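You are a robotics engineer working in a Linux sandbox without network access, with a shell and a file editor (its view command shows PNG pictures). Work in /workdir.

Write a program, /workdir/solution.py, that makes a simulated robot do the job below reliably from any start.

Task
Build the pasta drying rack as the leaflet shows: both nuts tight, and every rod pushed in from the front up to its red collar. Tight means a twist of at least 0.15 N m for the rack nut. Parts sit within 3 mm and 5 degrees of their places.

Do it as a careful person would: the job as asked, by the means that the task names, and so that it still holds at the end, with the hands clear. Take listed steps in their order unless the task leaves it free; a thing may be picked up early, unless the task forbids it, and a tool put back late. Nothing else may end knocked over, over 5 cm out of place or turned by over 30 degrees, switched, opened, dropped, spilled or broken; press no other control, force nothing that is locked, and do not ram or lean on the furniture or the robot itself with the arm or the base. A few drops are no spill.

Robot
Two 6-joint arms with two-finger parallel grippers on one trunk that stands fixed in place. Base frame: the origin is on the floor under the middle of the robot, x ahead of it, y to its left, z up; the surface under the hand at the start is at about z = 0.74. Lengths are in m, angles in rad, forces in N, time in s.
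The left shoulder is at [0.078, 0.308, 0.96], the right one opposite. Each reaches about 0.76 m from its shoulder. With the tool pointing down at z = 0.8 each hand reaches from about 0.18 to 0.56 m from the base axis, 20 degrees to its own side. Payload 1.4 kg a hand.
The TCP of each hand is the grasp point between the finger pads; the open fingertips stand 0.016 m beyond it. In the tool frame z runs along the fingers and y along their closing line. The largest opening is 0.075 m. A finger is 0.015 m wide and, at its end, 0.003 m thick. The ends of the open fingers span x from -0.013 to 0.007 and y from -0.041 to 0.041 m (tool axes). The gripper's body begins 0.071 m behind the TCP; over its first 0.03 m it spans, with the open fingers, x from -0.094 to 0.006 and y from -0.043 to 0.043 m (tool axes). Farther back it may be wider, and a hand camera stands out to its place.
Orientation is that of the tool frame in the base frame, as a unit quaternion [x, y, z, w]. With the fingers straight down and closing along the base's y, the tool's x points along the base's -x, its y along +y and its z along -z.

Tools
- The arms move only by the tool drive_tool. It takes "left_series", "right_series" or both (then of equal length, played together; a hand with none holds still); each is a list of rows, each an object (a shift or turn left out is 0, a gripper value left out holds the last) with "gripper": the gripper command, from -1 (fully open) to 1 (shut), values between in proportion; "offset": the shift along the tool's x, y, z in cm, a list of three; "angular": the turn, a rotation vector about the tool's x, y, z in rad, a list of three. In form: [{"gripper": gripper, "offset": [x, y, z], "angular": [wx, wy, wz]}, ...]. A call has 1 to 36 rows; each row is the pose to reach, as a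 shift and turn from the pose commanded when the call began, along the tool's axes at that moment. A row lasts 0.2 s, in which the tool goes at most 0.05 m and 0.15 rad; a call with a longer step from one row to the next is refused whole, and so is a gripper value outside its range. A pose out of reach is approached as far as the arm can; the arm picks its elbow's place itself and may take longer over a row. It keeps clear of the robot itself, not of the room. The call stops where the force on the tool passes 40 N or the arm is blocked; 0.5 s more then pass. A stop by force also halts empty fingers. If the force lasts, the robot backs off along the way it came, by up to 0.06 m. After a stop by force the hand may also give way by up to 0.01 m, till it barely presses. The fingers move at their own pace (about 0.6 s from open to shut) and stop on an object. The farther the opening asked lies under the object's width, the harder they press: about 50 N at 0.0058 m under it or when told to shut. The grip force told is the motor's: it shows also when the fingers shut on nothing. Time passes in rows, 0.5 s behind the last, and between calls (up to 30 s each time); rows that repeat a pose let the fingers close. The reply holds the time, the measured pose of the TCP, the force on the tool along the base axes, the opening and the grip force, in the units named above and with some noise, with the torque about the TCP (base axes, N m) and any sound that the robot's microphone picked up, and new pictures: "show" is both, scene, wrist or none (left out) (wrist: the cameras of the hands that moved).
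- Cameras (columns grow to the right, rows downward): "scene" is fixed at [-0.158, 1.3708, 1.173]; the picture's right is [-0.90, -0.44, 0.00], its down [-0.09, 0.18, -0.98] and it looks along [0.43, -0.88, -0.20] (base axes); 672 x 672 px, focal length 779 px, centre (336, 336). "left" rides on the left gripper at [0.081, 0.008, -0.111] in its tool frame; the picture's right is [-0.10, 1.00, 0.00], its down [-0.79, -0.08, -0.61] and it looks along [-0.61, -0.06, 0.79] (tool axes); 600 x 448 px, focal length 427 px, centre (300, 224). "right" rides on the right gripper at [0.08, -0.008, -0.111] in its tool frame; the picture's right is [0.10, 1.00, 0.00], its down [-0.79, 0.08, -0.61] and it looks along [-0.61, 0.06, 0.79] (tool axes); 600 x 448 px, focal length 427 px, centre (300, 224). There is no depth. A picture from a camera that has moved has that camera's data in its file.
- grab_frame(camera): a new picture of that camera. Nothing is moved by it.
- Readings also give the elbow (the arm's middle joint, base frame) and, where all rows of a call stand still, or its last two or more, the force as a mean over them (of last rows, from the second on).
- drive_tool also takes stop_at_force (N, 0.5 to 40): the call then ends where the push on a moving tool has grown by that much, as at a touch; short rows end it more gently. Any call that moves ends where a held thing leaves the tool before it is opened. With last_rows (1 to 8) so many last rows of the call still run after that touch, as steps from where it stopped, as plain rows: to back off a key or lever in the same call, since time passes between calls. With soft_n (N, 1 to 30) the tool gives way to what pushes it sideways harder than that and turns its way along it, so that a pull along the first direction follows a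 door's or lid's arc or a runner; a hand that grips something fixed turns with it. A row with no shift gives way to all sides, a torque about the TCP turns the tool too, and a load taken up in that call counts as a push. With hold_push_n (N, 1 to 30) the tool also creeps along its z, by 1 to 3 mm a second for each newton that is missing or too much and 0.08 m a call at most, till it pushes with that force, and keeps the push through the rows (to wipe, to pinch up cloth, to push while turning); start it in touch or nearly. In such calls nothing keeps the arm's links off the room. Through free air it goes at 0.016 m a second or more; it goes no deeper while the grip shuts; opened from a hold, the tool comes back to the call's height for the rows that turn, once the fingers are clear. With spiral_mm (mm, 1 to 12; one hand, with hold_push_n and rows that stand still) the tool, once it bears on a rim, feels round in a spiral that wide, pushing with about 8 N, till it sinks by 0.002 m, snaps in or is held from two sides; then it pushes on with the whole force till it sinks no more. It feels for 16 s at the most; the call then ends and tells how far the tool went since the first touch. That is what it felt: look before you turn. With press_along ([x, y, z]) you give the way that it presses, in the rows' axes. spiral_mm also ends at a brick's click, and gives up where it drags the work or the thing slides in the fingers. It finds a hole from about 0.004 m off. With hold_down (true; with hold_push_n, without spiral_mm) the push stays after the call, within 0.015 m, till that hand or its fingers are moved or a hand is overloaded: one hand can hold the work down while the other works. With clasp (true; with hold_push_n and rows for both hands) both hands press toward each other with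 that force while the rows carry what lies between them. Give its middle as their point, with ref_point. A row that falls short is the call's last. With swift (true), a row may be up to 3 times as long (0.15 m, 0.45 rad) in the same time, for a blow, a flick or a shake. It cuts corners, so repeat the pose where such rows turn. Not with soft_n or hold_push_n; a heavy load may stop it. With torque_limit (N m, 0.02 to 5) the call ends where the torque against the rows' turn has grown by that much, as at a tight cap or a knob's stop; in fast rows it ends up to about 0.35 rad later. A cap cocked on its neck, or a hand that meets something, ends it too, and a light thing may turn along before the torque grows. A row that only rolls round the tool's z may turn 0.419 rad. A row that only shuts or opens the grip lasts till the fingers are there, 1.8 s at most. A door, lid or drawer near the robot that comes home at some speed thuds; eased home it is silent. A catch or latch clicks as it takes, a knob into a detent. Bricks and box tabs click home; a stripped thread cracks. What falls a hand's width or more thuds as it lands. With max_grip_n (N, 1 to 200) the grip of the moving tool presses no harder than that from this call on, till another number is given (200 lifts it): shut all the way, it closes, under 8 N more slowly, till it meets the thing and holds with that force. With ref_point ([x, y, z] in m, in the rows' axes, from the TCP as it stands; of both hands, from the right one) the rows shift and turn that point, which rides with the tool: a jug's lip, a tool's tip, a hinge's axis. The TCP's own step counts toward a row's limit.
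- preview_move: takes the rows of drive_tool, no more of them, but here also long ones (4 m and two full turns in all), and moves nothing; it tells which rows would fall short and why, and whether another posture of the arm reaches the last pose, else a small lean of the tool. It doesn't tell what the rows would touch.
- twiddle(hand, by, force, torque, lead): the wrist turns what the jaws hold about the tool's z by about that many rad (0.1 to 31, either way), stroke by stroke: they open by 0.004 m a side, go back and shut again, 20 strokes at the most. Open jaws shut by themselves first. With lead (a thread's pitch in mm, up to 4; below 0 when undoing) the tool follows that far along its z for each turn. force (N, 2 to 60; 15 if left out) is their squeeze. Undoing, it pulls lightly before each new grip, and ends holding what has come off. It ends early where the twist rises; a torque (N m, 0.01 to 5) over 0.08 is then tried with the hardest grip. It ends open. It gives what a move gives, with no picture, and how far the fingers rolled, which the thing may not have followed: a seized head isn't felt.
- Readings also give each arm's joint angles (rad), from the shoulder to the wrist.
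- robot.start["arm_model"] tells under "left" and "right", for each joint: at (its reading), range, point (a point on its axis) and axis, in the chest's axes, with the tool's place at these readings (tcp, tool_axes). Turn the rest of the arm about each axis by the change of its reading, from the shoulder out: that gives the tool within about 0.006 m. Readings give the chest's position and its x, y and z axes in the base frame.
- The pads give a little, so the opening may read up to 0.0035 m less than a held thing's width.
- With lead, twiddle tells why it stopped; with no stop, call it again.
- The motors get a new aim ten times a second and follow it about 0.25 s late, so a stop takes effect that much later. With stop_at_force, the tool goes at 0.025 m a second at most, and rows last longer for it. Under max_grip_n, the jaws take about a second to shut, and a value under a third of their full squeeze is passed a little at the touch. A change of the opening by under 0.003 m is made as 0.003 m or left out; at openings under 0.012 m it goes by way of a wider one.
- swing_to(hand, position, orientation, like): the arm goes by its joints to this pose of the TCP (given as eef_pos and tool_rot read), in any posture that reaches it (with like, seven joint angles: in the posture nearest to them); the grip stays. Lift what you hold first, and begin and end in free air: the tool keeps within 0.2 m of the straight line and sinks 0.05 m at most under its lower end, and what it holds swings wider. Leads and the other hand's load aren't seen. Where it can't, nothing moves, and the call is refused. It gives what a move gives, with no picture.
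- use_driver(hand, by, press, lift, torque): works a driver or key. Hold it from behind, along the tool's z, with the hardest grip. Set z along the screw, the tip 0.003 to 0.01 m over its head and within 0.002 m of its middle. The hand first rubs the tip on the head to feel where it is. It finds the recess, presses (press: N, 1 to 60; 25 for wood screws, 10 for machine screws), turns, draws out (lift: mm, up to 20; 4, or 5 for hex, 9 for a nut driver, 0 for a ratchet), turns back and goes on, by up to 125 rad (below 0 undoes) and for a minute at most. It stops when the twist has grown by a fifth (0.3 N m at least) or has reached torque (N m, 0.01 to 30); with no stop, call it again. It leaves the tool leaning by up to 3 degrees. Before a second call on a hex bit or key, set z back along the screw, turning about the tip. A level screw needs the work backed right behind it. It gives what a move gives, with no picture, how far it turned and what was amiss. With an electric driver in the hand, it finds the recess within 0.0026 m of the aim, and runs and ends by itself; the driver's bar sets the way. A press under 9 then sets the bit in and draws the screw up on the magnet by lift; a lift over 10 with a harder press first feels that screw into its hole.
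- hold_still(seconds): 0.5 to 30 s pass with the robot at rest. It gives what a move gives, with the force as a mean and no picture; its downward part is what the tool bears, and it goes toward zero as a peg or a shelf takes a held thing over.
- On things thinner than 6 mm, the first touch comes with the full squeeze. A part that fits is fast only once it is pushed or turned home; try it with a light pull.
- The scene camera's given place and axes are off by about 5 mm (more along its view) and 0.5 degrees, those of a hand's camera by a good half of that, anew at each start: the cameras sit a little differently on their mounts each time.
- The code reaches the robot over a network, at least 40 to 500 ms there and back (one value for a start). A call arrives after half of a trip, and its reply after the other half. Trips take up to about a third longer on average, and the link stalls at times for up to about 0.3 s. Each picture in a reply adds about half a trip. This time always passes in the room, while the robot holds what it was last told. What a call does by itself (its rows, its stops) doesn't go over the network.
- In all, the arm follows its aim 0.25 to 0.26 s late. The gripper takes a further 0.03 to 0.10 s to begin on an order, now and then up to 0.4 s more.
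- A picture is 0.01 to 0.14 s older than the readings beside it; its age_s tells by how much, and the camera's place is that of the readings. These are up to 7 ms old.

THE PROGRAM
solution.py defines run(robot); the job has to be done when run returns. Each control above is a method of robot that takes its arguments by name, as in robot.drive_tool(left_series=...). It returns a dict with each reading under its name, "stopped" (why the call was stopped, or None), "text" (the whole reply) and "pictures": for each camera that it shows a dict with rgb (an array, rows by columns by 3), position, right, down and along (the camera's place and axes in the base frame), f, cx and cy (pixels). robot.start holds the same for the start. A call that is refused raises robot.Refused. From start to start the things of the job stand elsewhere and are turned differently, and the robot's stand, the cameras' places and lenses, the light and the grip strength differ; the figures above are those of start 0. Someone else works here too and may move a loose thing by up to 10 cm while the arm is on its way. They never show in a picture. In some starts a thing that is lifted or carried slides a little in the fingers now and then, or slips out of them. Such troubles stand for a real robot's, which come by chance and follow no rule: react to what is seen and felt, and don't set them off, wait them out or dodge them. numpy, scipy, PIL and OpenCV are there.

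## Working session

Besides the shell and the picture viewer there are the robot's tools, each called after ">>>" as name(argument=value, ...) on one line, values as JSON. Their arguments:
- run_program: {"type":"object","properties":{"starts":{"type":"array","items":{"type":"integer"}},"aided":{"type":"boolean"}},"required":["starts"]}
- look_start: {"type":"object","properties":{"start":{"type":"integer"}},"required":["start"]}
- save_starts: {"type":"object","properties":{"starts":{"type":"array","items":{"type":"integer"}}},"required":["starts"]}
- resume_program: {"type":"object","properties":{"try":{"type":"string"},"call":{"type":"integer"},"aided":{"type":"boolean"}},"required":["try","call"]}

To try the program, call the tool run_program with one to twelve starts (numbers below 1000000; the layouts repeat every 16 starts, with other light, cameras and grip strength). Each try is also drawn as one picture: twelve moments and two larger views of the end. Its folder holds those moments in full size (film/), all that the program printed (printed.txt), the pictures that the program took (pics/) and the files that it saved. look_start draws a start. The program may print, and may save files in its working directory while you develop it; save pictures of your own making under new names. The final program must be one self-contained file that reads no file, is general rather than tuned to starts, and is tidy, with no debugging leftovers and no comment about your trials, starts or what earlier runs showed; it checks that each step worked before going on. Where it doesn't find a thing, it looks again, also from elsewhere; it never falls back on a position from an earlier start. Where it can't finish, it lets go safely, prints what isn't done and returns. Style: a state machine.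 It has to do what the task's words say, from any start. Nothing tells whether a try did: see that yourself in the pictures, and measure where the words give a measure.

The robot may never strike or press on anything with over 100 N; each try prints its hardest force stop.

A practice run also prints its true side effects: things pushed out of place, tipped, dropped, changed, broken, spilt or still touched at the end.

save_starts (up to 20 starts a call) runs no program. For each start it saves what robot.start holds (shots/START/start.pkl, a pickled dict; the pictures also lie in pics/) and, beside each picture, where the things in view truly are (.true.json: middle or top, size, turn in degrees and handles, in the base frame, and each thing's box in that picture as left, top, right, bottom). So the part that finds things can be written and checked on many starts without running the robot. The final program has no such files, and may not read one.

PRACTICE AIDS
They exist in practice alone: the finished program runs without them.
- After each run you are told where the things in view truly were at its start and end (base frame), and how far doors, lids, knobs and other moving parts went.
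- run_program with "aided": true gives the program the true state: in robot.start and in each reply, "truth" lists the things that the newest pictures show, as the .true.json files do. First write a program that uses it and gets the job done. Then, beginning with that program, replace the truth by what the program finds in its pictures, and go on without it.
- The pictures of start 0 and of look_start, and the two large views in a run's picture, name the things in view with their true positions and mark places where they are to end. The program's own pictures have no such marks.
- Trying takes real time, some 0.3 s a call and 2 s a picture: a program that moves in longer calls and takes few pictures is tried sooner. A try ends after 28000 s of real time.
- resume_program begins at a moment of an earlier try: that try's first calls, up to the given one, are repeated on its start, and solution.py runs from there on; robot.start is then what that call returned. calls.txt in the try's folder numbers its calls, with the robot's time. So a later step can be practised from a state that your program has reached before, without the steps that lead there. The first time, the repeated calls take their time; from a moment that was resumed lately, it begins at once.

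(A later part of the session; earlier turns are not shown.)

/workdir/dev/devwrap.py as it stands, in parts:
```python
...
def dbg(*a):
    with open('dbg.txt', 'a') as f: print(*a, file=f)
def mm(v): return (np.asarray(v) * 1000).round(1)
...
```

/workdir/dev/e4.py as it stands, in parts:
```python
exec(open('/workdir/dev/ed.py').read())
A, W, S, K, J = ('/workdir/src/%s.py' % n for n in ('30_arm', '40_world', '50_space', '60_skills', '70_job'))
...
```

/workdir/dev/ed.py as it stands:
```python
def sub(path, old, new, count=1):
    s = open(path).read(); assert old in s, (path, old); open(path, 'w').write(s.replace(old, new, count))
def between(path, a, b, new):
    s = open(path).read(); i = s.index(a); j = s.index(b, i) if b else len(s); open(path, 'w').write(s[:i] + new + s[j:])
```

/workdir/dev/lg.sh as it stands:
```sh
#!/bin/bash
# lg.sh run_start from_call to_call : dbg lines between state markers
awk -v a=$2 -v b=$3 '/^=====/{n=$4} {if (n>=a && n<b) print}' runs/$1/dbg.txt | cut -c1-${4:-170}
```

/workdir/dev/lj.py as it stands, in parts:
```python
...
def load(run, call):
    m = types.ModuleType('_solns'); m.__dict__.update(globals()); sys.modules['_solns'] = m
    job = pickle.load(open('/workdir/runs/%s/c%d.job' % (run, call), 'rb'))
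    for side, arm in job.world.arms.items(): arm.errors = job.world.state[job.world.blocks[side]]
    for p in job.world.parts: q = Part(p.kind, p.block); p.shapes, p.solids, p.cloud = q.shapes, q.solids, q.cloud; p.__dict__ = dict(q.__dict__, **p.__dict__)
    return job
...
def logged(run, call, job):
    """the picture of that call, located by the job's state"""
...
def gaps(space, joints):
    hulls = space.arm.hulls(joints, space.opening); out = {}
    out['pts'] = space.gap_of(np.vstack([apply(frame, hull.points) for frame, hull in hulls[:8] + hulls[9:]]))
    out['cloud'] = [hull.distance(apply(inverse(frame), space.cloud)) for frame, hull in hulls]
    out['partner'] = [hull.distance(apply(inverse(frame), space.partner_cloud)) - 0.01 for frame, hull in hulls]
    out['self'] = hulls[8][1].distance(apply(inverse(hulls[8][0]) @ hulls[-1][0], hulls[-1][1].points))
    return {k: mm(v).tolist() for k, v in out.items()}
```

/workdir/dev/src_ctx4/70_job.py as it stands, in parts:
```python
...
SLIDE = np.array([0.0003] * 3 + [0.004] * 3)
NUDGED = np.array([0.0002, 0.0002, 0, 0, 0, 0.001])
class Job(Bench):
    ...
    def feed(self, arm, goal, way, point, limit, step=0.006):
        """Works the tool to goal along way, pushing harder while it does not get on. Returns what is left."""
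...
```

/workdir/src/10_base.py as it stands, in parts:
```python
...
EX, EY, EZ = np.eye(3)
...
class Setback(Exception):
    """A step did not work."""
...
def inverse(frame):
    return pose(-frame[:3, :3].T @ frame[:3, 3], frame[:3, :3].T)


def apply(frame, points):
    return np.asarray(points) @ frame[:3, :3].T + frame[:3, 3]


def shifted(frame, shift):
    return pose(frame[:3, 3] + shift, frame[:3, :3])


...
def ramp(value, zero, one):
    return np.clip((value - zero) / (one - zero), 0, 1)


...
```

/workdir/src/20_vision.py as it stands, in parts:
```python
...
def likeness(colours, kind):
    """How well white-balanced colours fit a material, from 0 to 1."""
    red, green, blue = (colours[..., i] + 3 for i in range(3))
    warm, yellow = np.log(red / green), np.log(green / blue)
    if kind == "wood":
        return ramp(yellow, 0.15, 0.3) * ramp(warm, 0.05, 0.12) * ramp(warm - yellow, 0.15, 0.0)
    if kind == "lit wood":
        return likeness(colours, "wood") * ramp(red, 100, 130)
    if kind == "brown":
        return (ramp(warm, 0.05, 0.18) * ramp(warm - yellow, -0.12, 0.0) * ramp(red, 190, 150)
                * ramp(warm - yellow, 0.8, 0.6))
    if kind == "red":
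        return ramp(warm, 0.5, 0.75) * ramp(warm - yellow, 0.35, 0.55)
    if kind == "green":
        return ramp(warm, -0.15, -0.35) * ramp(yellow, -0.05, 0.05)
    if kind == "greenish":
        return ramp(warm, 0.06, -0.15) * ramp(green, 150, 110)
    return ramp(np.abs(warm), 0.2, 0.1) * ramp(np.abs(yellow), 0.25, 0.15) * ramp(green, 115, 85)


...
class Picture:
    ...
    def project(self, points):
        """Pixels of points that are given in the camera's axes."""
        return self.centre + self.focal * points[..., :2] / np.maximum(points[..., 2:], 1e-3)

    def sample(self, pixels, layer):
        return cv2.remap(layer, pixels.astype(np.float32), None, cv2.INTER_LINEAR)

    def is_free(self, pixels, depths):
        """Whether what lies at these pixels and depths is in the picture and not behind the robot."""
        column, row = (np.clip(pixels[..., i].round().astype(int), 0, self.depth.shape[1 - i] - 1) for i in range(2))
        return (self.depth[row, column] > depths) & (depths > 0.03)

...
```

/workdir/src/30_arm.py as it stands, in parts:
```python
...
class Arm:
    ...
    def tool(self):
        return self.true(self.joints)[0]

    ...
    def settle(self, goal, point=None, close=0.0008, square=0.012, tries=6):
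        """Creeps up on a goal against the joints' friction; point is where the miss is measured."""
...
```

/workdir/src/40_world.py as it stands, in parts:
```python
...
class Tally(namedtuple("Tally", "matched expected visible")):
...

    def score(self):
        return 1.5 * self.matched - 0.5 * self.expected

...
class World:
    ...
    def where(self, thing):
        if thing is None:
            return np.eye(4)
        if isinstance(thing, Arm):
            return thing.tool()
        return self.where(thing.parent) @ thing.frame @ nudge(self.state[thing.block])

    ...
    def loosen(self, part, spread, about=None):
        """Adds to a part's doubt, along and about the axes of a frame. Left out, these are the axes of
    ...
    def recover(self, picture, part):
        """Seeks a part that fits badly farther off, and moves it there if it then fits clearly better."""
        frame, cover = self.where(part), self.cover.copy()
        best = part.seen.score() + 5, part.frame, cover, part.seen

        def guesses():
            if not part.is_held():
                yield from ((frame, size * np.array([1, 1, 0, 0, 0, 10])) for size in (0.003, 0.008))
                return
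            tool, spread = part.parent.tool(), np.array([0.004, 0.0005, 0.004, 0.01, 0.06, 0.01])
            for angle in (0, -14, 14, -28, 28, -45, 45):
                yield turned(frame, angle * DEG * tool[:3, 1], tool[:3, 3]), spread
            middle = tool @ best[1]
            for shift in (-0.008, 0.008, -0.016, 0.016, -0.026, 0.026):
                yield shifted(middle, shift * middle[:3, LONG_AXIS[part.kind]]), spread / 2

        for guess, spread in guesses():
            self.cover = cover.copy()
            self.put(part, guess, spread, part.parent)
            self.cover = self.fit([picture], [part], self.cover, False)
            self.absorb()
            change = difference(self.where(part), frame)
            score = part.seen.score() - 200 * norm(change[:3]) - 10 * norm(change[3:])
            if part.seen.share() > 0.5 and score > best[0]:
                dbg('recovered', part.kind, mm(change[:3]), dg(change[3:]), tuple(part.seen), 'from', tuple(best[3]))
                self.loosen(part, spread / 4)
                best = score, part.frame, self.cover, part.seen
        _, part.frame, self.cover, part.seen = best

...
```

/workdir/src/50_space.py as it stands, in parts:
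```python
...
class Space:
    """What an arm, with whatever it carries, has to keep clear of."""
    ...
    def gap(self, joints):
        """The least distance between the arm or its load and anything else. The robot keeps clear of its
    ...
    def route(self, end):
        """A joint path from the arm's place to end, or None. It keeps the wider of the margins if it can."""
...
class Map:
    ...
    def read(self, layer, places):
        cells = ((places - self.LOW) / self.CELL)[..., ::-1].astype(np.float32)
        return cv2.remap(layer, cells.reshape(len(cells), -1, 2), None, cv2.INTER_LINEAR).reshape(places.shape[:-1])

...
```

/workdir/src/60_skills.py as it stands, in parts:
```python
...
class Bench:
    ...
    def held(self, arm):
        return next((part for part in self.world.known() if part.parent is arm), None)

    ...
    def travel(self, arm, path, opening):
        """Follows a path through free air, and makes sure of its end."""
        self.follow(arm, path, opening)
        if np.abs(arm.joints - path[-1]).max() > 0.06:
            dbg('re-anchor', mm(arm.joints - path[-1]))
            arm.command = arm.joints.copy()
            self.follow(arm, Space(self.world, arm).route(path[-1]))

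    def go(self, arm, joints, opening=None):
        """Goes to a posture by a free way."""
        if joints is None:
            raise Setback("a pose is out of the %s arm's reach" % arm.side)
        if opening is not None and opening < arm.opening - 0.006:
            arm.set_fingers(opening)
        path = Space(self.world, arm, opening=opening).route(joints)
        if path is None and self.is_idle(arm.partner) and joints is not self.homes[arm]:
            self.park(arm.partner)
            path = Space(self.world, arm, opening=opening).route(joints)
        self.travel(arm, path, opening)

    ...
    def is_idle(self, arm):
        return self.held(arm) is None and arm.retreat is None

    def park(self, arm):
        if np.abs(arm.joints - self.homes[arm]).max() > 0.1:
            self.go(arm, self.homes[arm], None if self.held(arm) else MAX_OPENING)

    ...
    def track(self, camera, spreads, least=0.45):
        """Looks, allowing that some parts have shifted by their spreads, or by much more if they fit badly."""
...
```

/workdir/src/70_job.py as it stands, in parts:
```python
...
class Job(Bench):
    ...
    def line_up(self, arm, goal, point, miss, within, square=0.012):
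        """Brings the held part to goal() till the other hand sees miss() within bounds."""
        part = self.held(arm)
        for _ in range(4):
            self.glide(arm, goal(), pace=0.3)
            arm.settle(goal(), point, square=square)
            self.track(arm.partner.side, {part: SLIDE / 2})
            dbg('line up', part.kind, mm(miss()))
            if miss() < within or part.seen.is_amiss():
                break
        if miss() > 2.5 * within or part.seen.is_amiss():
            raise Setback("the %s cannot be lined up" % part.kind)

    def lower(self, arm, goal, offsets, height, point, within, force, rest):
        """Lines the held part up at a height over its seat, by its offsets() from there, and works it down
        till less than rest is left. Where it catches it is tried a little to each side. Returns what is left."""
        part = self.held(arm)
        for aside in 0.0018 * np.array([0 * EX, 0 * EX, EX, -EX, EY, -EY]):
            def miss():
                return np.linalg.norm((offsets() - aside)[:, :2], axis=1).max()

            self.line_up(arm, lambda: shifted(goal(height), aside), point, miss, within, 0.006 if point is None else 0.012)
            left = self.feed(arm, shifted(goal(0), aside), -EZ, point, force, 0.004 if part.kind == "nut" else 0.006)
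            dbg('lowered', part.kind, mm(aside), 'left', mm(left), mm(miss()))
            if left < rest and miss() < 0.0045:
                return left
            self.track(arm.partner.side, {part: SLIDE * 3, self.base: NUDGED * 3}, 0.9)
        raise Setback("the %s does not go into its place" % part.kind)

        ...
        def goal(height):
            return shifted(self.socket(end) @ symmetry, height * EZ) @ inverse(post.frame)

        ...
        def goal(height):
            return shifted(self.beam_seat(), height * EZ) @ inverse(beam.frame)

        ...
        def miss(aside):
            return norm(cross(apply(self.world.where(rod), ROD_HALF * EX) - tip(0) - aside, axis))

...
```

```bash
cd /workdir; grep -E -B2 -A3 "recovered (post|rod)" runs/027_start74/dbg.txt | grep -E "held|recovered|  pic" | sed -E 's/ jump.*s / /; s/(base|beam|rest|nut):[^ ]* ?//g; s/ true \[[^]]*\]//' | cut -c1-130 | head -36
cat > /tmp/b.py <<'E'
exec(open('/workdir/dev/lj.py').read())
import re
for run in ['027_start%d'%n for n in (74,75,76,77,78,79,80,81,82,83,85,87)]:
    calls=sorted(int(re.findall(r'c(\d+)\.job',f)[0]) for f in glob.glob('runs/%s/c*.job'%run))
    job=load(run,calls[1]); w=job.world
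    pics=[p for p in (logged(run,c,job) for c in range(0,calls[1])) if p]
    out={}
    for p in pics:
        if p.camera=='scene': continue
        for name,part,pts in (('base',job.base,np.c_[np.linspace(-.16,.16,30),np.zeros(30),np.full(30,.014)]),('beam',job.beam,np.c_[np.linspace(-.16,.16,30),np.zeros(30),np.full(30,.012)]),('post',job.posts[0],np.c_[np.zeros(30),np.zeros(30),np.linspace(0.03,.17,30)])):
            s=apply(inverse(p.frame),apply(w.where(part),pts)); u=p.project(s)
            c=p.sample(u[None],cv2.blur(p.image,(3,3)))[0]+3; ok=p.is_free(u,s[:,2])
            out.setdefault(name,[]).extend(np.log(c[ok,:2]/c[ok,1:]))
    print(run[-2:],' '.join('%s w%s w-y%s'%(k,np.percentile(np.array(v)[:,0],[10,90]).round(2),np.percentile(np.array(v)@[1,-1],[5,50,95]).round(2)) for k,v in out.items() if len(v)))
E
python3 /tmp/b.py
```

```text
  pic 10 c72 right post:17/25/35 
      held post est-true [-2.   0.4 -3. ] -88.0 1 inhand [121.7  -0.7 109. ] [-0.32  0.82 -0.14]
recovered post [-0.1 -1.4 -1.9] [-0.11  0.87 -0.13] (21, 23, 33) from (17, 25, 35)
recovered post [ 0.3 -1.7  5.1] [-0.14  0.78 -0.13] (31, 37, 48) from (21, 23, 33)
  pic 11 c80 right post:19/19/48 
      held post est-true [1.1 3.  6.5] -89.0 1 inhand [119.6   0.9 103.6] [-0.37  1.17 -0.29]
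  pic 12 c84 right post:10/23/64 
      held post est-true [-1.4  2.9  5.3] -89.0 0 inhand [119.8   0.9 103.6] [-0.38  1.2  -0.3 ]
recovered post [ 3.6 -1.2 -4. ] [-0.15 -1.16 -0.1 ] (33, 38, 48) from (10, 23, 64)
  pic 13 c92 right post:53/55/64 
      held post est-true [1.2 2.2 0.6] -89.0 1 inhand [122.    0.1 108.4] [-0.08  0.58 -0.36]
  pic 15 c101 right post:36/45/54 
      held post est-true [-0.7  1.4 -4.3] -89.0 1 inhand [123.   -0.2 107.4] [-0.03  1.26 -0.49]
recovered post [ 0.  -0.3  5.6] [-0.05  0.43  0.02] (46, 51, 66) from (36, 45, 54)
  pic 16 c109 right post:31/34/65 
      held post est-true [1.8 2.1 7.4] -89.0 1 inhand [118.8  -0.2 103.6] [-0.04  1.29 -0.55]
  pic 20 c140 right post:39/42/52 
      held post est-true [0.6 1.5 3. ] -89.0 1 inhand [116.   -0.  106.6] [ 0.04 -0.1  -0.37]
recovered post [ 0.2 -0.4 -2.9] [-0.06 -0.11 -0.08] (44, 45, 52) from (39, 42, 52)
  pic 21 c148 right post:45/56/66 
      held post est-true [1.  1.4 1.7] -89.0 1 inhand [120.7  -0.5 107.7] [ 0.22  0.3  -0.41]
  pic 141 c770 right post:71/71/80,82/82/85 rod:10/25/36
      held rod est-true [-1.1  0.7  7.6] -87.0 98 inhand [-35.5   0.2  24. ] [-0.2  -0.22  0.1 ]
recovered rod [ 1.1 -0.6 -3.9] [-0.1   5.23 -0.22] (37, 44, 45) from (10, 25, 36)
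recovered rod [-1.   0.6 -9.2] [-0.13  8.57  0.5 ] (41, 43, 45) from (37, 44, 45)
  pic 142 c773 right post:76/76/80,80/81/85 rod:42/44/45
74 base w[0.25 0.36] w-y[0.02 0.07 0.12] beam w[0.22 0.25] w-y[-0.19 -0.15 -0.12] post w[0.22 0.25] w-y[-0.2  -0.16 -0.14]
75 base w[0.27 0.38] w-y[0.05 0.09 0.15] beam w[0.18 0.22] w-y[-0.2  -0.17 -0.14] post w[0.22 0.25] w-y[-0.2  -0.16 -0.12]
76 base w[0.25 0.38] w-y[0.03 0.07 0.15] beam w[0.2  0.25] w-y[-0.2  -0.16 -0.11] post w[0.23 0.27] w-y[-0.22 -0.18 -0.15]
77 base w[0.27 0.39] w-y[0.07 0.12 0.17] beam w[0.17 0.23] w-y[-0.19 -0.14 -0.11] post w[0.24 0.28] w-y[-0.17 -0.13 -0.1 ]
78 base w[0.25 0.37] w-y[0.03 0.08 0.14] beam w[0.22 0.25] w-y[-0.19 -0.16 -0.13] post w[0.23 0.27] w-y[-0.22 -0.18 -0.14]
79 base w[0.3  0.41] w-y[0.04 0.09 0.14] beam w[0.18 0.25] w-y[-0.22 -0.18 -0.15] post w[0.25 0.29] w-y[-0.2  -0.16 -0.12]
80 base w[0.28 0.39] w-y[0.03 0.09 0.16] beam w[0.21 0.25] w-y[-0.18 -0.13 -0.11] post w[0.24 0.29] w-y[-0.2  -0.17 -0.14]
81 base w[0.26 0.37] w-y[0.02 0.08 0.15] beam w[0.21 0.24] w-y[-0.17 -0.14 -0.1 ] post w[0.22 0.26] w-y[-0.21 -0.16 -0.13]
82 base w[0.3  0.42] w-y[0.04 0.1  0.16] beam w[0.19 0.24] w-y[-0.21 -0.15 -0.11] post w[0.27 0.31] w-y[-0.2  -0.16 -0.1 ]
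83 base w[0.25 0.36] w-y[0.04 0.08 0.12] beam w[0.22 0.25] w-y[-0.18 -0.15 -0.12] post w[0.22 0.25] w-y[-0.19 -0.17 -0.15]
85 base w[0.27 0.39] w-y[0.06 0.11 0.17] beam w[0.17 0.23] w-y[-0.2  -0.15 -0.1 ] post w[0.23 0.25] w-y[-0.2  -0.17 -0.13]
87 base w[0.27 0.38] w-y[0.04 0.11 0.17] beam w[0.23 0.28] w-y[-0.19 -0.15 -0.12] post w[0.24 0.3 ] w-y[-0.19 -0.15 -0.12]
```

```bash
cd /workdir; python3 - <<'E'
exec(open('dev/ed.py').read())
sub('src/20_vision.py','ramp(warm - yellow, 0.15, 0.0)','ramp(warm - yellow, 0.05, -0.05)')
sub('src/40_world.py','''        best = part.seen.score() + 5, part.frame''','''        best = part.seen.score(2) + 6, part.frame''')
sub('src/40_world.py','''score = part.seen.score() - 200''','''score = part.seen.score(2) - 200''')
sub('src/40_world.py','''    def score(self):
        return 1.5 * self.matched - 0.5 * self.expected''','''    def score(self, fine=0.5):
        return self.matched - fine * (self.expected - self.matched)''')
between('src/70_job.py','''            left = self.feed(arm, shifted(goal(0), aside)''','''        raise Setback("the %s does not go into its place"''','''            for down in (0.003, 0.006, 0.009):
                arm.settle(shifted(goal(height - down), aside), point, close=0.0009, square=square, tries=2)
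            left = self.feed(arm, goal(0), -EZ, point, force, 0.004 if part.kind == "nut" else 0.006)
            dbg('lowered', part.kind, mm(aside), 'left', mm(left), mm(miss()))
            if left < rest and miss() < 0.009:
                return left
            self.world.loosen(part, 3 * SLIDE)
            self.world.loosen(self.base, 3 * NUDGED)
''')
sub('src/70_job.py','''point, miss, within, 0.006 if point is None else 0.012)''','''point, miss, within, square)''')
sub('src/70_job.py','''        part = self.held(arm)
        for aside in 0.0018''','''        part, square = self.held(arm), 0.006 if point is None else 0.012
        for aside in 0.0018''')
sub('src/70_job.py','''            self.track(arm.partner.side, {part: SLIDE / 2})''','''            self.track(arm.partner.side, {part: SLIDE / 2}, 0.65)''')
E
dev/lg.sh 027_start82 190 216 170 | grep -v -E "held|  pic|feed" | tail -22; dev/lg.sh 027_start82 216 400 170 | grep -v -E "held|  pic|feed" | head -12
```

```text
===== BEAM call 201 t 397.2
!!!!! SETBACK BEAM the left arm finds no way to a pose call 201
===== RECOVER call 201 t 397.2
===== BEAM call 204 t 431.8
!!!!! SETBACK BEAM the left arm finds no way to a pose call 204
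===== RECOVER call 204 t 431.8
===== BEAM call 207 t 464.2
!!!!! SETBACK BEAM the left arm finds no way to a pose call 207
===== RECOVER call 207 t 464.2
===== BEAM call 210 t 495.4
!!!!! SETBACK BEAM the left arm finds no way to a pose call 210
===== RECOVER call 210 t 495.4
===== BEAM call 213 t 527.2
!!!!! SETBACK BEAM the left arm finds no way to a pose call 213
===== RECOVER call 213 t 527.2
===== BEAM call 216 t 558.9
hand-over options 22 8 21 [2.12, 4.78, 2.87, 2.03, 2.58, 4.38, 3.93, 2.45]
hand-over options 31 5 151 [2.3, 2.51, 3.49, 2.88, 6.2]
hand-over options 10 8 115 [5.51, 6.15, 5.81, 5.58, 5.78, 5.65, 5.09, 5.94]
hand-over options 52 6 151 [2.99, 2.77, 4.46, 3.95, 3.78, 4.34]
pick beam left cost 0.92 [-65.   0.   8.] 15.0
confirm beam (55, 55, 74)
confirm beam (45, 45, 62)
grasp beam left width 29.9 miss [ 0.4 -0.9  0.8]
confirm beam (34, 50, 50)
confirm beam (44, 56, 56)
grasp beam right width 23.8 miss [ 0.9  0.9 -0.3]
```

```bash
cd /workdir; cat > /tmp/b.py <<'E'
exec(open('/workdir/dev/lj.py').read())
job=load('027_start82',201); w=job.world; arm=job.arms[0]
for a in job.arms: print(a.side,a.joints.round(2),mm(a.tool()[:3,3]),a.opening)
print([mm(w.where(p)[:3,3]) for p in job.posts])
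for op in (None,0.075):
    s=Space(w,arm,opening=op); print(op,mm(s.gap(arm.joints)),gaps(s,arm.joints)); t=time.time(); r=s.route(job.homes[arm]); print(r and len(r),time.time()-t)
E
python3 /tmp/b.py;  dev/lg.sh 027_start82 400 620 150 | grep -v -E "  pic|feed" | sed -E 's/ true \[[^]]*\]//' | awk '/NUT/{n++} n>=1' | grep -v "^stroke" | awk '/SETBACK NUT/{print prev3; print prev2; print prev1; print; next} /SETBACK TIGHTEN|tighten|released|wring|lowered/{print} {prev3=prev2; prev2=prev1; prev1=$0}' | head -30; dev/lg.sh 027_start82 540 608 150 | grep -E "^stroke|confirm" | tail -5
```

```text
left [1.12 0.94 1.26 0.5  2.33 0.94] [ 359.7 -159.8  814.1] 0.0704
right [ 0.08  0.35  1.55  1.06  0.75 -1.42] [ 439.7 -188.1  963.4] 0.0605
[array([448.8, 219.4, 768.3]), array([ 440.2, -152.8,  768.4])]
None 20.4 {'pts': 26.7, 'cloud': [32.1, 50.1, 44.0, 32.4, 52.8, 44.3, 64.3, 40.0, 104.8, 105.8, 40.0, 40.0, 25.8], 'partner': [30.0, 20.4, 30.0, 30.0, 30.0, 30.0, 30.0, 30.0, 30.0, 30.0, 30.0, 30.0, 30.0], 'self': 40.0}
77 16.078055381774902
0.075 20.4 {'pts': 26.7, 'cloud': [32.1, 50.1, 44.0, 32.6, 52.8, 44.3, 64.3, 40.0, 104.8, 105.8, 40.0, 40.0, 25.8], 'partner': [30.0, 20.4, 30.0, 30.0, 30.0, 30.0, 30.0, 30.0, 30.0, 30.0, 30.0, 30.0, 30.0], 'self': 40.0}
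77 15.448841571807861
line up nut 1.2
      held nut est-true [-3.8 -0.1 -0.4] -61.0 3 inhand [ 1.9 -0.3 21.5] [ 0.03 -0.47  0.45]
line up nut 9.3
!!!!! SETBACK NUT the nut cannot be lined up call 507
lowered nut [0. 0. 0.] left 9.8 2.4
lowered nut [0. 0. 0.] left 4.6 2.9
released nut [(26, 27, 29), (23, 24, 26), (21, 26, 26)] [-0.7 -0.7 -0.2] [ 0.01 -0.14 -0.  ]
tighten right 25.0 [ 66.24  51.24  36.24  21.24   6.24  -8.76 -23.76] gap 6.0
!!!!! SETBACK TIGHTEN the right hand lost the nut call 607
tighten right 32.0 [ 81.24  66.24  51.24  36.24  21.24   6.24  -8.76 -23.76 -38.76] gap 4.7
   wring 0.4 0.3 0.29
   wring 0.5 0.68 0.29
   wring 0.6 0.79 0.34
   wring 0.7 1.42 0.41
   wring 0.7999999999999999 1.9 0.37
   wring 0.7999999999999999 2.01 0.42
stroke 3 gap 5.3 [-1.3 -0.1 -2.2] 27.2 0.05
stroke 4 gap 5.0 [-0.8  0.3  0.7] 27.2 0.11
stroke 5 gap 4.8 [-1.4  0.1 -0.6] 27.2 0.08
stroke 6 gap 4.5 [-0.6  0.3  1.1] 27.2 0.04
stroke 7 gap 4.3 [-0.4 -0.1  0.5] 27.0 0.1
```

```bash
cd /workdir; python3 - <<'E'
exec(open('dev/ed.py').read())
sub('src/60_skills.py','''        if path is None and self.is_idle(arm.partner) and joints is not self.homes[arm]:
            self.park(arm.partner)
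''','''        if path is None and self.is_idle(arm.partner):
            self.travel(arm.partner, Space(self.world, arm.partner).route(self.homes[arm.partner]), None)
''')
E
awk '/SETBACK NUT/{exit} {print}' runs/027_start82/dbg.txt | tail -22 | sed -E 's/ true \[[^]]*\]//; s/(base|rest|post):[^ ]* ?//g' | grep -v feed | cut -c1-140; python3 - <<'E'
import pickle,numpy as np
L=pickle.load(open('/workdir/runs/027_start82/log.pkl','rb'))
for i in range(598,608):
    n,kw,r=L[i]; print(i,n,len(kw.get('right_series',[])),kw.get('max_grip_n'),r.get('right_eef_pos'),r.get('right_grip_width'),r.get('right_finger_force'),r.get('stopped'))
E
```

```text
  pic 88 c471 scene jump [-0.  -0.1 -0.1] [-0.   -0.01 -0.  ] 0.2s beam:69/70/116 nut:21/26/26
      held nut est-true [-3.3 -0.   0.3] -60.0 3 inhand [ 2.5 -0.3 21. ] [0.06 0.08 0.44]
doubts [2.9]
watch left off -1.64 rise 10 0.05
  pic 89 c473 left jump [ 0.2 -0.   0.2] [-0.04 -0.08  0.01] 0.1s beam:27/28/48 nut:13/13/18
      held nut est-true [-2.8 -0.1  0.7] -60.0 3 inhand [ 2.3 -0.4 21.3] [ 0.17 -0.4   0.39]
doubts [1.6]
watch left off -12.44 rise 10 0.19
  pic 90 c475 left jump [ 0.2 -0.2 -0.1] [-0.   -0.07  0.04] 0.1s beam:111/120/124 nut:9/10/10
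      held nut est-true [-3.5  0.   0.9] -60.0 3 inhand [ 2.  -0.3 21.5] [ 0.01 -0.69  0.46]
  pic 91 c483 left jump [ 0.  -0.1 -0.1] [-0.   -0.01  0.  ] 0.2s beam:108/119/123 nut:7/7/7
      held nut est-true [-3.6 -0.4  0.5] -60.0 1 inhand [ 2.  -0.3 21.4] [-0.03 -0.69  0.48]
line up nut 2.6
  pic 92 c491 left jump [ 0. -0.  0.] [-0.01 -0.01 -0.  ] 0.1s beam:112/119/123 nut:7/7/7
      held nut est-true [-3.3  0.3  1.4] -60.0 2 inhand [ 1.9 -0.3 21.5] [-0.03 -0.67  0.47]
line up nut 4.9
  pic 93 c499 left jump [ 0. -0. -0.] [-0.   -0.01 -0.  ] 0.1s beam:110/119/123 nut:9/9/9
      held nut est-true [-3.2  0.1  1.2] -61.0 1 inhand [ 2.  -0.3 21.5] [ 0.05 -0.43  0.44]
line up nut 1.2
  pic 94 c507 left jump [ 0. -0. -0.] [-0.01 -0.01 -0.01] 0.1s beam:110/119/123 nut:7/9/9
      held nut est-true [-3.8 -0.1 -0.4] -61.0 3 inhand [ 1.9 -0.3 21.5] [ 0.03 -0.47  0.45]
line up nut 9.3
598 drive_tool 3 200 [0.439, -0.1297, 1.0188] 0.0351 0.1 None
599 drive_tool 19 None [0.4437, -0.14, 1.0207] 0.0351 0.1 None
600 drive_tool 2 None [0.4427, -0.1407, 1.0175] 0.0351 0.1 None
601 drive_tool 3 14 [0.4428, -0.1405, 1.0173] 0.027 13.7 None
602 drive_tool 17 None [0.4394, -0.1308, 1.0182] 0.027 13.4 None
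603 drive_tool 3 200 [0.4379, -0.1298, 1.0166] 0.0349 0.1 None
604 drive_tool 19 None [0.4426, -0.1405, 1.0203] 0.0349 0.0 None
605 drive_tool 2 None [0.4431, -0.1406, 1.0161] 0.0349 0.0 None
606 drive_tool 2 None [0.4416, -0.1413, 1.0258] 0.0349 0.0 None
607 drive_tool 3 14 [0.4402, -0.1417, 1.0347] 0.0 1.6 None
```

```bash
cd /workdir; python3 - <<'E'
import pickle,numpy as np
np.set_printoptions(precision=3,suppress=True,linewidth=170)
L=pickle.load(open('/workdir/runs/027_start82/log.pkl','rb'))
for i in list(range(500,507))+list(range(603,608)):
    n,kw,r=L[i]
    if n!='drive_tool': continue
    row=kw['right_series'][-1]
    print(i,len(kw['right_series']),np.array(row['offset'])*10,np.array(row['angular']),'->',r['right_eef_pos'],np.delete(r['right_joint angles'],2),r['right_ft_force'],round(r['clock'],1))
E
```

```text
500 3 [ 5.208 -0.884 14.212] [-0.002  0.006 -0.007] -> [0.4442, -0.139, 1.0248] [ 0.337  0.312  1.309  1.112  1.241 -0.775] [4.6, 2.1, 3.5] 1256.2
501 2 [-0.382  1.954 -4.458] [-0.005  0.02  -0.002] -> [0.4395, -0.141, 1.0257] [ 0.337  0.311  1.302  1.14   1.243 -0.778] [-2.7, -1.6, -4.3] 1257.3
502 2 [-3.158 -1.138 -1.618] [0.006 0.006 0.002] -> [0.4416, -0.14, 1.0359] [ 0.342  0.312  1.264  1.159  1.251 -0.777] [-4.9, -3.2, -3.6] 1258.4
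503 2 [ 6.942 -0.201 18.483] [-0.011  0.013  0.004] -> [0.446, -0.1384, 1.0242] [ 0.344  0.325  1.293  1.121  1.255 -0.777] [2.9, 0.3, 5.0] 1259.6
504 2 [ -9.326   8.472 -21.95 ] [-0.003 -0.047 -0.009] -> [0.4385, -0.1367, 1.0321] [ 0.346  0.3    1.295  1.136  1.236 -0.773] [5.5, 0.6, 2.3] 1260.7
505 2 [ 7.233 -8.87   0.475] [0.009 0.025 0.012] -> [0.4378, -0.1415, 1.0341] [ 0.337  0.3    1.285  1.157  1.239 -0.778] [-5.7, -0.8, -3.7] 1261.8
506 2 [ -6.408 -12.627   6.977] [ 0.037 -0.017 -0.003] -> [0.4506, -0.1394, 1.0329] [ 0.335  0.321  1.269  1.122  1.25  -0.775] [-6.4, -1.3, -3.8] 1262.9
603 3 [0. 0. 0.] [0. 0. 0.] -> [0.4379, -0.1298, 1.0166] [0.471 0.304 1.347 1.096 1.881 0.843] [-2.4, -2.3, -2.1] 1448.9
604 19 [-11.795  -8.091   0.603] [-0.664 -0.013 -1.431] -> [0.4426, -0.1405, 1.0203] [ 0.328  0.279  1.379  1.054  1.225 -0.764] [-5.9, -1.2, -3.1] 1453.7
605 2 [1.569 0.025 3.127] [-0.012  0.038 -0.001] -> [0.4431, -0.1406, 1.0161] [ 0.332  0.314  1.339  1.096  1.236 -0.775] [-4.5, -1.4, -3.0] 1454.8
606 2 [ -8.487   3.4   -18.047] [ 0.037 -0.028 -0.009] -> [0.4416, -0.1413, 1.0258] [ 0.335  0.297  1.326  1.107  1.244 -0.77 ] [2.1, -0.3, -2.5] 1455.9
607 3 [0. 0. 0.] [0. 0. 0.] -> [0.4402, -0.1417, 1.0347] [ 0.335  0.278  1.323  1.11   1.246 -0.768] [0.6, -0.4, -0.8] 1459.3
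```

```bash
cd /workdir; wc -l src/*.py; cat src/30_arm.py
```

```text
   158 src/10_base.py
   247 src/20_vision.py
   309 src/30_arm.py
   331 src/40_world.py
   237 src/50_space.py
   576 src/60_skills.py
   563 src/70_job.py
  2421 total
# ---------------------------------------------------------------- arms

class Hull:
    def __init__(self, points):
        hull = ConvexHull(points)
        self.points = np.array(points, float)[hull.vertices]
        self.planes = np.unique(hull.equations.round(5), axis=0)
        self.centre = self.points.mean(0)
        pairs = {tuple(sorted(pair)) for face in hull.simplices for pair in itertools.combinations(face, 2)}
        skin = np.vstack([np.linspace(points[a], points[b], int(norm(points[a] - points[b]) / 0.025) + 2)
                          for a, b in pairs])
        self.skin = skin[np.unique((skin / 0.02).round(), axis=0, return_index=True)[1]]
        self.radius = np.linalg.norm(self.points - self.centre, axis=1).max()

    def distance(self, points):
        near = points[((points - self.centre) ** 2).sum(1) < (self.radius + 0.04) ** 2]
        return (near @ self.planes[:, :3].T + self.planes[:, 3]).max(1).min() if len(near) else 0.04


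def finger_hulls(sign):
    def section(z, front, thick):
        return corners((front, 0, z), (0.007, sign * thick, z))
    return [Hull(np.vstack([section(0.016, -0.013, 0.003), section(-0.012, -0.03, 0.009)])),
            Hull(np.vstack([section(-0.012, -0.03, 0.009), section(-0.055, -0.094, 0.027)])),
            Hull(corners((-0.094, -sign * 0.045, -0.072), (0.007, sign * 0.026, -0.058)))]


class Arm:
    """Kinematics, error model and motion of one arm.

    The errors are: shift (3) and tilt (2) of the mount, joint offsets (6), sag of joints 2 to 5 (4),
    play of joint 1 (1), slop that changes as the joints move (6), and the camera's seat (6)."""
    ERROR_MEAN = np.r_[0.005, 0, 0, 0, -0.018, np.zeros(6), 0.0006, 0.0006, 0.006, 0.01, 0.0025, np.zeros(12)]
    ERROR_SPREAD = np.r_[0.01, 0.005, 0.005, 0.008, 0.012, 0.015, 0.02, 0.02, 0.04, 0.04, 0.03,
                         0.0004, 0.0004, 0.002, 0.004, 0.0007,
                         0.001, 0.0008, 0.0008, 0.0015, 0.0015, 0.0015, 0.002, 0.002, 0.004, [0.005] * 3]
    SLOP = slice(16, 22)
    FRICTION = np.array([0.005, 0.009, 0.009, 0.007, 0.0055, 0.0065])
    BACKLASH = np.array([0, 0.006, 0, 0.002, 0.0013, 0])
    STIFFNESS = np.array([80, 80, 80, 10, 10, 10])
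    LEAST_ELBOW = 0.54
    FINGERS = {sign: finger_hulls(sign) for sign in (-1, 1)}

    def __init__(self, robot, side, errors):
        self.robot, self.side, self.errors, self.partner = robot, side, errors, None
        self.sign = 1 if side == "left" else -1
        start = robot.start
        model = start["arm_model"][side]
        chest = pose(start["chest position"], np.array(start["chest axes"]).T)
        self.live = [i for i, axis in enumerate(model["axis"]) if any(axis)]
        self.rest, self.limits = np.array(model["at"])[self.live], np.array(model["range"])[self.live]
        self.limits[2, 0] = self.LEAST_ELBOW
        self.points = apply(chest, model["point"])[self.live]
        self.axes = unit(np.array(model["axis"])[self.live] @ chest[:3, :3].T)
        self.tool_rest = chest @ pose(model["tcp"], Rotation.from_matrix(np.array(model["tool_axes"]).T).as_matrix())
        self.seat = inverse(self.tool_rest) @ camera_pose(start["pictures"][side])
        self.wrist = self.points[4] + self.axes[4] * ((self.points[5] - self.points[4]) @ self.axes[4])
        point, out = self.points, unit(self.points[4] - self.tool_rest[:3, 3]) @ self.axes[4]
        forearm = point[3] - point[2]
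        outward = cross(self.axes[2], unit(forearm))
        knuckle = point[2] + 0.06 * forearm + 0.058 * outward * np.sign(outward @ (point[2] - point[1]))
        self.link_hulls = [(1, Hull(prism(point[1] - 0.03 * unit(point[2] - point[1]), point[2], 0.044))),
                           (2, Hull(np.vstack([prism(knuckle, point[3], 0.037), prism(point[2], knuckle, 0.042)]))),
                           (3, Hull(prism(point[3], point[4], 0.04))),
                           (3, Hull(prism(point[4], point[4] + 0.055 * np.sign(out) * self.axes[4], 0.036)))]
        self.hand_hulls = [Hull(corners((-0.094, -0.045, -0.101), (0.007, 0.045, -0.071))),
                           Hull(prism((-0.044, 0, -0.1), (-0.044, 0, -0.205), 0.036))]
        self.camera_hull = Hull(np.vstack([apply(self.seat, corners((-0.016, -0.016, -0.03), (0.016, 0.016, 0))),
                                           prism((-0.02, 0, -0.115), (-0.02, 0, -0.13), 0.008)]))
        self.joints = self.command = self.rest.copy()
        self.play, self.load, self.travel = 0.0, 0.0, np.zeros(6)
        self.grip = self.retreat = None
        self.read(start)

    def chain(self, joints):
        """Motions of the links from the rest posture, with the joints' points and axes."""
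        links, frame = np.empty((6, 4, 4)), np.eye(4)
        for i in range(6):
            frame = links[i] = frame @ turned(np.eye(4), self.axes[i] * (joints[i] - self.rest[i]), self.points[i])
        rotations = links[:, :3, :3]
        return (links, np.einsum("nij,nj->ni", rotations, self.points) + links[:, :3, 3],
                np.einsum("nij,nj->ni", rotations, self.axes))

    def nominal(self, joints):
        links, points, axes = self.chain(joints)
        return links[5] @ self.tool_rest, points, axes

    def weight_torques(self, joints):
        tool, points, axes = self.nominal(joints)
        places = np.array([points[1], (points[1] + points[2]) / 2, (points[2] + points[3]) / 2, points[4], points[5],
                           apply(tool, (-0.04, 0, -0.085)), tool[:3, 3]])
        weights = 9.81 * np.array([0, 1.3, 1.0, 0.45, 0.4, 0.7, self.load])
        beyond = np.cumsum(weights[::-1])[::-1][:6, None]
        moments = np.cumsum((places * weights[:, None])[::-1], 0)[::-1][:6] - beyond * points
        return (cross(moments, -EZ) * axes).sum(1)

    def true_chain(self, joints, play=None):
        errors = self.errors
        torques = self.weight_torques(joints)
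        angles = joints + errors[5:11] + errors[self.SLOP] + self.BACKLASH * np.tanh(torques / 0.03)
        angles[1:5] += errors[11:15] * torques[1:5]
        angles[0] -= errors[15] * (self.play if play is None else play)
        mount = shifted(turned(np.eye(4), np.r_[errors[3:5], 0], self.points[0]), errors[:3])
        links, points, axes = self.chain(angles)
        return mount @ links, apply(mount, points), axes @ mount[:3, :3].T

    def true(self, joints, play=None):
        links, points, axes = self.true_chain(joints, play)
        return links[5] @ self.tool_rest, points, axes

    def tool(self):
        return self.true(self.joints)[0]

    def camera_seat(self):
        return self.seat @ nudge(self.errors[22:])

    def sensitivity(self, joints, play):
        """The tool's twist for a change in each error."""
        _, points, axes = self.true(joints, play)
        screws = np.hstack([cross(points, axes), axes]).T
        return np.hstack([adjoint(pose(self.points[0]))[:, :5], screws,
                          (screws * self.weight_torques(joints))[:, 1:5], -play * screws[:, :1], screws,
                          np.zeros((6, 6))])

    def jacobian(self, joints, point=None):
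        tool, points, axes = self.true(joints)
        return np.hstack([cross(axes, (tool[:3, 3] if point is None else point) - points), axes]).T

    def give(self, joints, force, point=None, twist=0.0):
        """How far the commands have to lead the joints for the tool to exert a force, and a twist about the vertical."""
        return self.jacobian(joints, point).T @ np.r_[force, twist * EZ] / self.STIFFNESS

    def guess(self, goal):
        """The posture of the faultless arm for a tool pose, in closed form; None if it is far out of reach."""
        def angle(axis, old, new):
            return np.arctan2(axis @ cross(old, new), old @ new - (axis @ old) * (axis @ new))

        points, axes, normal = self.points, self.axes, self.axes[1]
        motion = goal @ inverse(self.tool_rest)
        swing = angle(axes[0], self.wrist - points[0], apply(motion, self.wrist) - points[0])
        motion = turned(motion, -swing * axes[0], points[0])
        roller = motion[:3, :3] @ axes[5]
        pitch = angle(normal, cross(normal, axes[5]), cross(normal, roller))
        pitched = turn(pitch * normal)
        span = apply(motion, self.wrist) - pitched @ (self.wrist - points[3]) - points[1]
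        upper, lower, span = (way - normal * (way @ normal) for way in (points[2] - points[1], points[3] - points[2], span))
        cosine = (span @ span - upper @ upper - lower @ lower) / (2 * norm(upper) * norm(lower))
        if abs(cosine) > 1.03:
            return None
        bent = angle(normal, upper, lower)
        elbow = np.sign(bent) * np.arccos(np.clip(cosine, -0.99, 0.99)) - bent
        shoulder = angle(normal, upper + turn(elbow * normal) @ lower, span)
        yaw = angle(axes[4], axes[5], pitched.T @ roller)
        roll = angle(axes[5], axes[4], (pitched @ turn(yaw * axes[4])).T @ motion[:3, :3] @ axes[4])
        changes = np.array([swing, shoulder, elbow, pitch - shoulder - elbow, yaw, roll])
        changes[1:4] *= np.sign(axes[1:4] @ normal)
        middle = self.limits.mean(1)
        joints = middle + wrap(self.rest + changes - middle)
        return joints if (np.abs(joints - middle) < self.limits[:, 1] - middle + 0.08).all() else None

    def solve(self, goal, seed=None, model=None, margin=0.04):
        """Joint readings at which the tool is at goal, or None."""
        model = model or (lambda joints: self.true(joints, 0))
        seed = self.guess(goal) if seed is None else seed
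        if seed is None:
            return None
        joints, scale = np.array(seed, float), np.array([1, 1, 1, 0.25, 0.25, 0.25])
        last = np.inf
        for count in range(30):
            tool, points, axes = model(joints)
            miss = difference(goal, tool) * scale
            if norm(miss) < 3e-5:
                return joints
            if count > 7 and norm(miss) > 0.9 * last:
                break
            last = norm(miss)
            slopes = np.hstack([cross(axes, tool[:3, 3] - points), axes]) * scale
            step = np.linalg.solve(slopes @ slopes.T + (1e-6 + 0.02 * last ** 2) * np.eye(6), slopes @ miss)
            joints = np.clip(joints + step / max(1, np.abs(step).max() / 0.5),
                             self.limits[:, 0] + margin, self.limits[:, 1] - margin)
        return None

    def line(self, goals, seed=None, step=0.02):
        """Joints along straight pieces through the goals, from seed on; None if one is out of reach."""
        path = [self.joints if seed is None else seed]
        frame = self.true(path[0], 0)[0]
        for goal in goals:
            change = difference(goal, frame)
            count = max(1, int(np.ceil(max(norm(change[:3]) / step, norm(change[3:]) / (5 * step)))))
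            for share in np.arange(1, count + 1) / count:
                joints = self.solve(pose(frame[:3, 3] + share * change[:3], turn(share * change[3:]) @ frame[:3, :3]),
                                    path[-1], margin=0.015)
                if joints is None or np.abs(joints - path[-1]).max() > 0.5:
                    return None
                path.append(joints)
            frame = goal
        return path[1:]

    def hand(self, tool, opening):
        """(frame, hull) of the fingers and the hand."""
        return ([(tool @ pose(sign * opening / 2 * EY), hull) for sign in (-1, 1) for hull in self.FINGERS[sign]]
                + [(tool, hull) for hull in self.hand_hulls])

    def hulls(self, joints=None, opening=None):
        """(frame, hull) of the fingers, the hand, the links and, last, the camera."""
        links = self.true_chain(self.joints if joints is None else joints)[0]
        tool = links[5] @ self.tool_rest
        return (self.hand(tool, self.opening if opening is None else opening)
                + [(links[i], hull) for i, hull in self.link_hulls] + [(tool, self.camera_hull)])

    def hand_gap(self, other_tool, opening):
        """The distance to the other hand at a pose in this tool's axes, with both open that far."""
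        own, other = (arm.hand(tool, opening) + [(tool, arm.camera_hull)]
                      for arm, tool in ((self, np.eye(4)), (self.partner, other_tool)))
        cloud = np.vstack([apply(frame, hull.skin) for frame, hull in other])
        return min(hull.distance(apply(inverse(frame), cloud)) for frame, hull in own)

    def read(self, reply):
        joints = np.array(reply[self.side + "_joint angles"])[self.live]
        tool, points, axes = self.nominal(joints)
        joints += np.linalg.pinv(cross(axes, tool[:3, 3] - points).T) @ (reply[self.side + "_eef_pos"] - tool[:3, 3])
        self.note(joints)
        self.opening = reply[self.side + "_grip_width"]
        self.force = np.array(reply[self.side + "_ft_force"])
        self.torque = np.array(reply[self.side + "_ft_torque"])

    def note(self, joints):
        self.play = float(np.clip(self.play + (joints[0] - self.joints[0]) / 0.003, -1, 1))
        self.travel += np.maximum(np.abs(joints - self.joints) - 0.0005, 0)
        self.joints = joints

    def drive(self, path, opening=None, pace=1.0, push=0.0):
        """Follows a joint path, slowing at its ends and bends, leading each joint by its friction and exerting a push."""
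        path = np.vstack([self.joints, path])
        tools = [self.nominal(joints)[0] for joints in path]
        rows = [max(norm(change[:3]) / 0.03, norm(change[3:]) / 0.1, np.abs(b - a).max() / 0.11) + 1e-9
                for change, a, b in zip(map(difference, tools[1:], tools), path[1:], path)]
        steps = np.diff(path, axis=0)
        sizes = np.linalg.norm(steps[1:], axis=1) * np.linalg.norm(steps[:-1], axis=1)
        bends = np.r_[0, (sizes - (steps[1:] * steps[:-1]).sum(1)) / (sizes + 1e-4)]
        marks = np.r_[0, np.cumsum(rows + 3 * bends)] / pace
        count = int(np.ceil(marks[-1] + (1.2 if marks[-1] > 0.5 else 0)))
        speeds = np.minimum(1, np.minimum(np.arange(1, count + 1), np.arange(count, 0, -1)) * 0.45)
        times = np.cumsum(speeds) / speeds.sum() * marks[-1]
        aims = np.stack([np.interp(times, marks, column) for column in path.T], 1)
        weight = 9.81 * self.load * EZ + push
        ahead, commands = np.clip(self.command - self.joints - self.give(self.joints, weight), -self.FRICTION, self.FRICTION), []
        for before, aim in zip(np.vstack([self.joints, aims]), aims):
            share = np.clip(np.abs(aim - before) / 0.002, 0, 1)
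            ahead = (1 - share) * ahead + share * np.sign(aim - before) * self.FRICTION
            commands.append(aim + ahead + self.give(aim, weight))
        for aim in aims[:-1]:
            self.note(aim)
        return self.send(commands + commands[-1:], opening)

    def send(self, commands, opening=None, **options):
        """Sends joint commands as rows of drive_tool. Returns why they were cut short, or None."""
        steps = []
        for old, new in zip([self.command] + commands, commands):
            change = difference(self.nominal(new)[0], self.nominal(old)[0])
            steps += list(np.linspace(old, new, int(max(norm(change[:3]) / 0.045, norm(change[3:]) / 0.135)) + 2)[1:])
        for first in range(0, len(steps), 36):
            origin = inverse(self.nominal(self.command)[0])
            rows = []
            for joints in steps[first:first + 36]:
                step = origin @ self.nominal(joints)[0]
                rows.append({"offset": (100 * step[:3, 3]).tolist(), "angular": rotvec(step[:3, :3]).tolist()})
                if opening is not None:
                    rows[-1]["gripper"] = float(np.clip(1 - 2 * opening / MAX_OPENING, -1, 1))
            reply = self.robot.drive_tool(**{self.side + "_series": rows}, **options)
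            self.command = np.array(joints)
            self.read(reply)
            self.partner.read(reply)
            if reply["stopped"] or ("out of reach" in reply["text"] and np.abs(self.joints - joints).max() > 0.04):
                self.command = self.joints.copy()
                return reply["stopped"] or "a pose was out of reach"
        return None

    def lean(self, joints, force, point=None, rows=3, twist=0.0):
        """Aims at a posture while exerting a force at a point."""
        way = np.clip((joints - self.joints) / 0.004, -1, 1)
        command = (joints + 0.7 * way * self.FRICTION + self.give(joints, force, point, twist)
                   + self.give(joints, 9.81 * self.load * EZ))
        rows = max(rows, int(np.abs(command - self.command).max() / 0.06) + 1)
        return self.send(list(np.linspace(self.command, command, rows + 1)[1:]))

    def relax(self):
        self.lean(self.joints, 0 * EZ)

    def set_fingers(self, opening, force=200):
        self.send([self.command] * 3, opening, max_grip_n=force)
        return self.opening

    def settle(self, goal, point=None, close=0.0008, square=0.012, tries=6):
        """Creeps up on a goal against the joints' friction; point is where the miss is measured."""
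        point = goal[:3, 3] if point is None else point
        lever = apply(inverse(goal), point)
        sag = self.give(self.joints, 9.81 * self.load * EZ)
        for count in range(tries + 1):
            tool = self.tool()
            miss = np.r_[point - apply(tool, lever), difference(goal, tool)[3:]]
            if (norm(miss[:3]) < close and norm(miss[3:]) < square) or count == tries:
                return norm(miss[:3])
            step = np.linalg.lstsq(self.jacobian(self.joints, point), miss, rcond=0.01)[0]
            way, ahead = np.sign(step), self.command - self.joints - sag
            ahead = np.where(ahead * way > 0.5 * self.FRICTION, ahead, 0.6 * way * self.FRICTION)
            self.send([np.where(np.abs(step) > 0.0005, self.joints + step + ahead + sag, self.command)] * 2)
```

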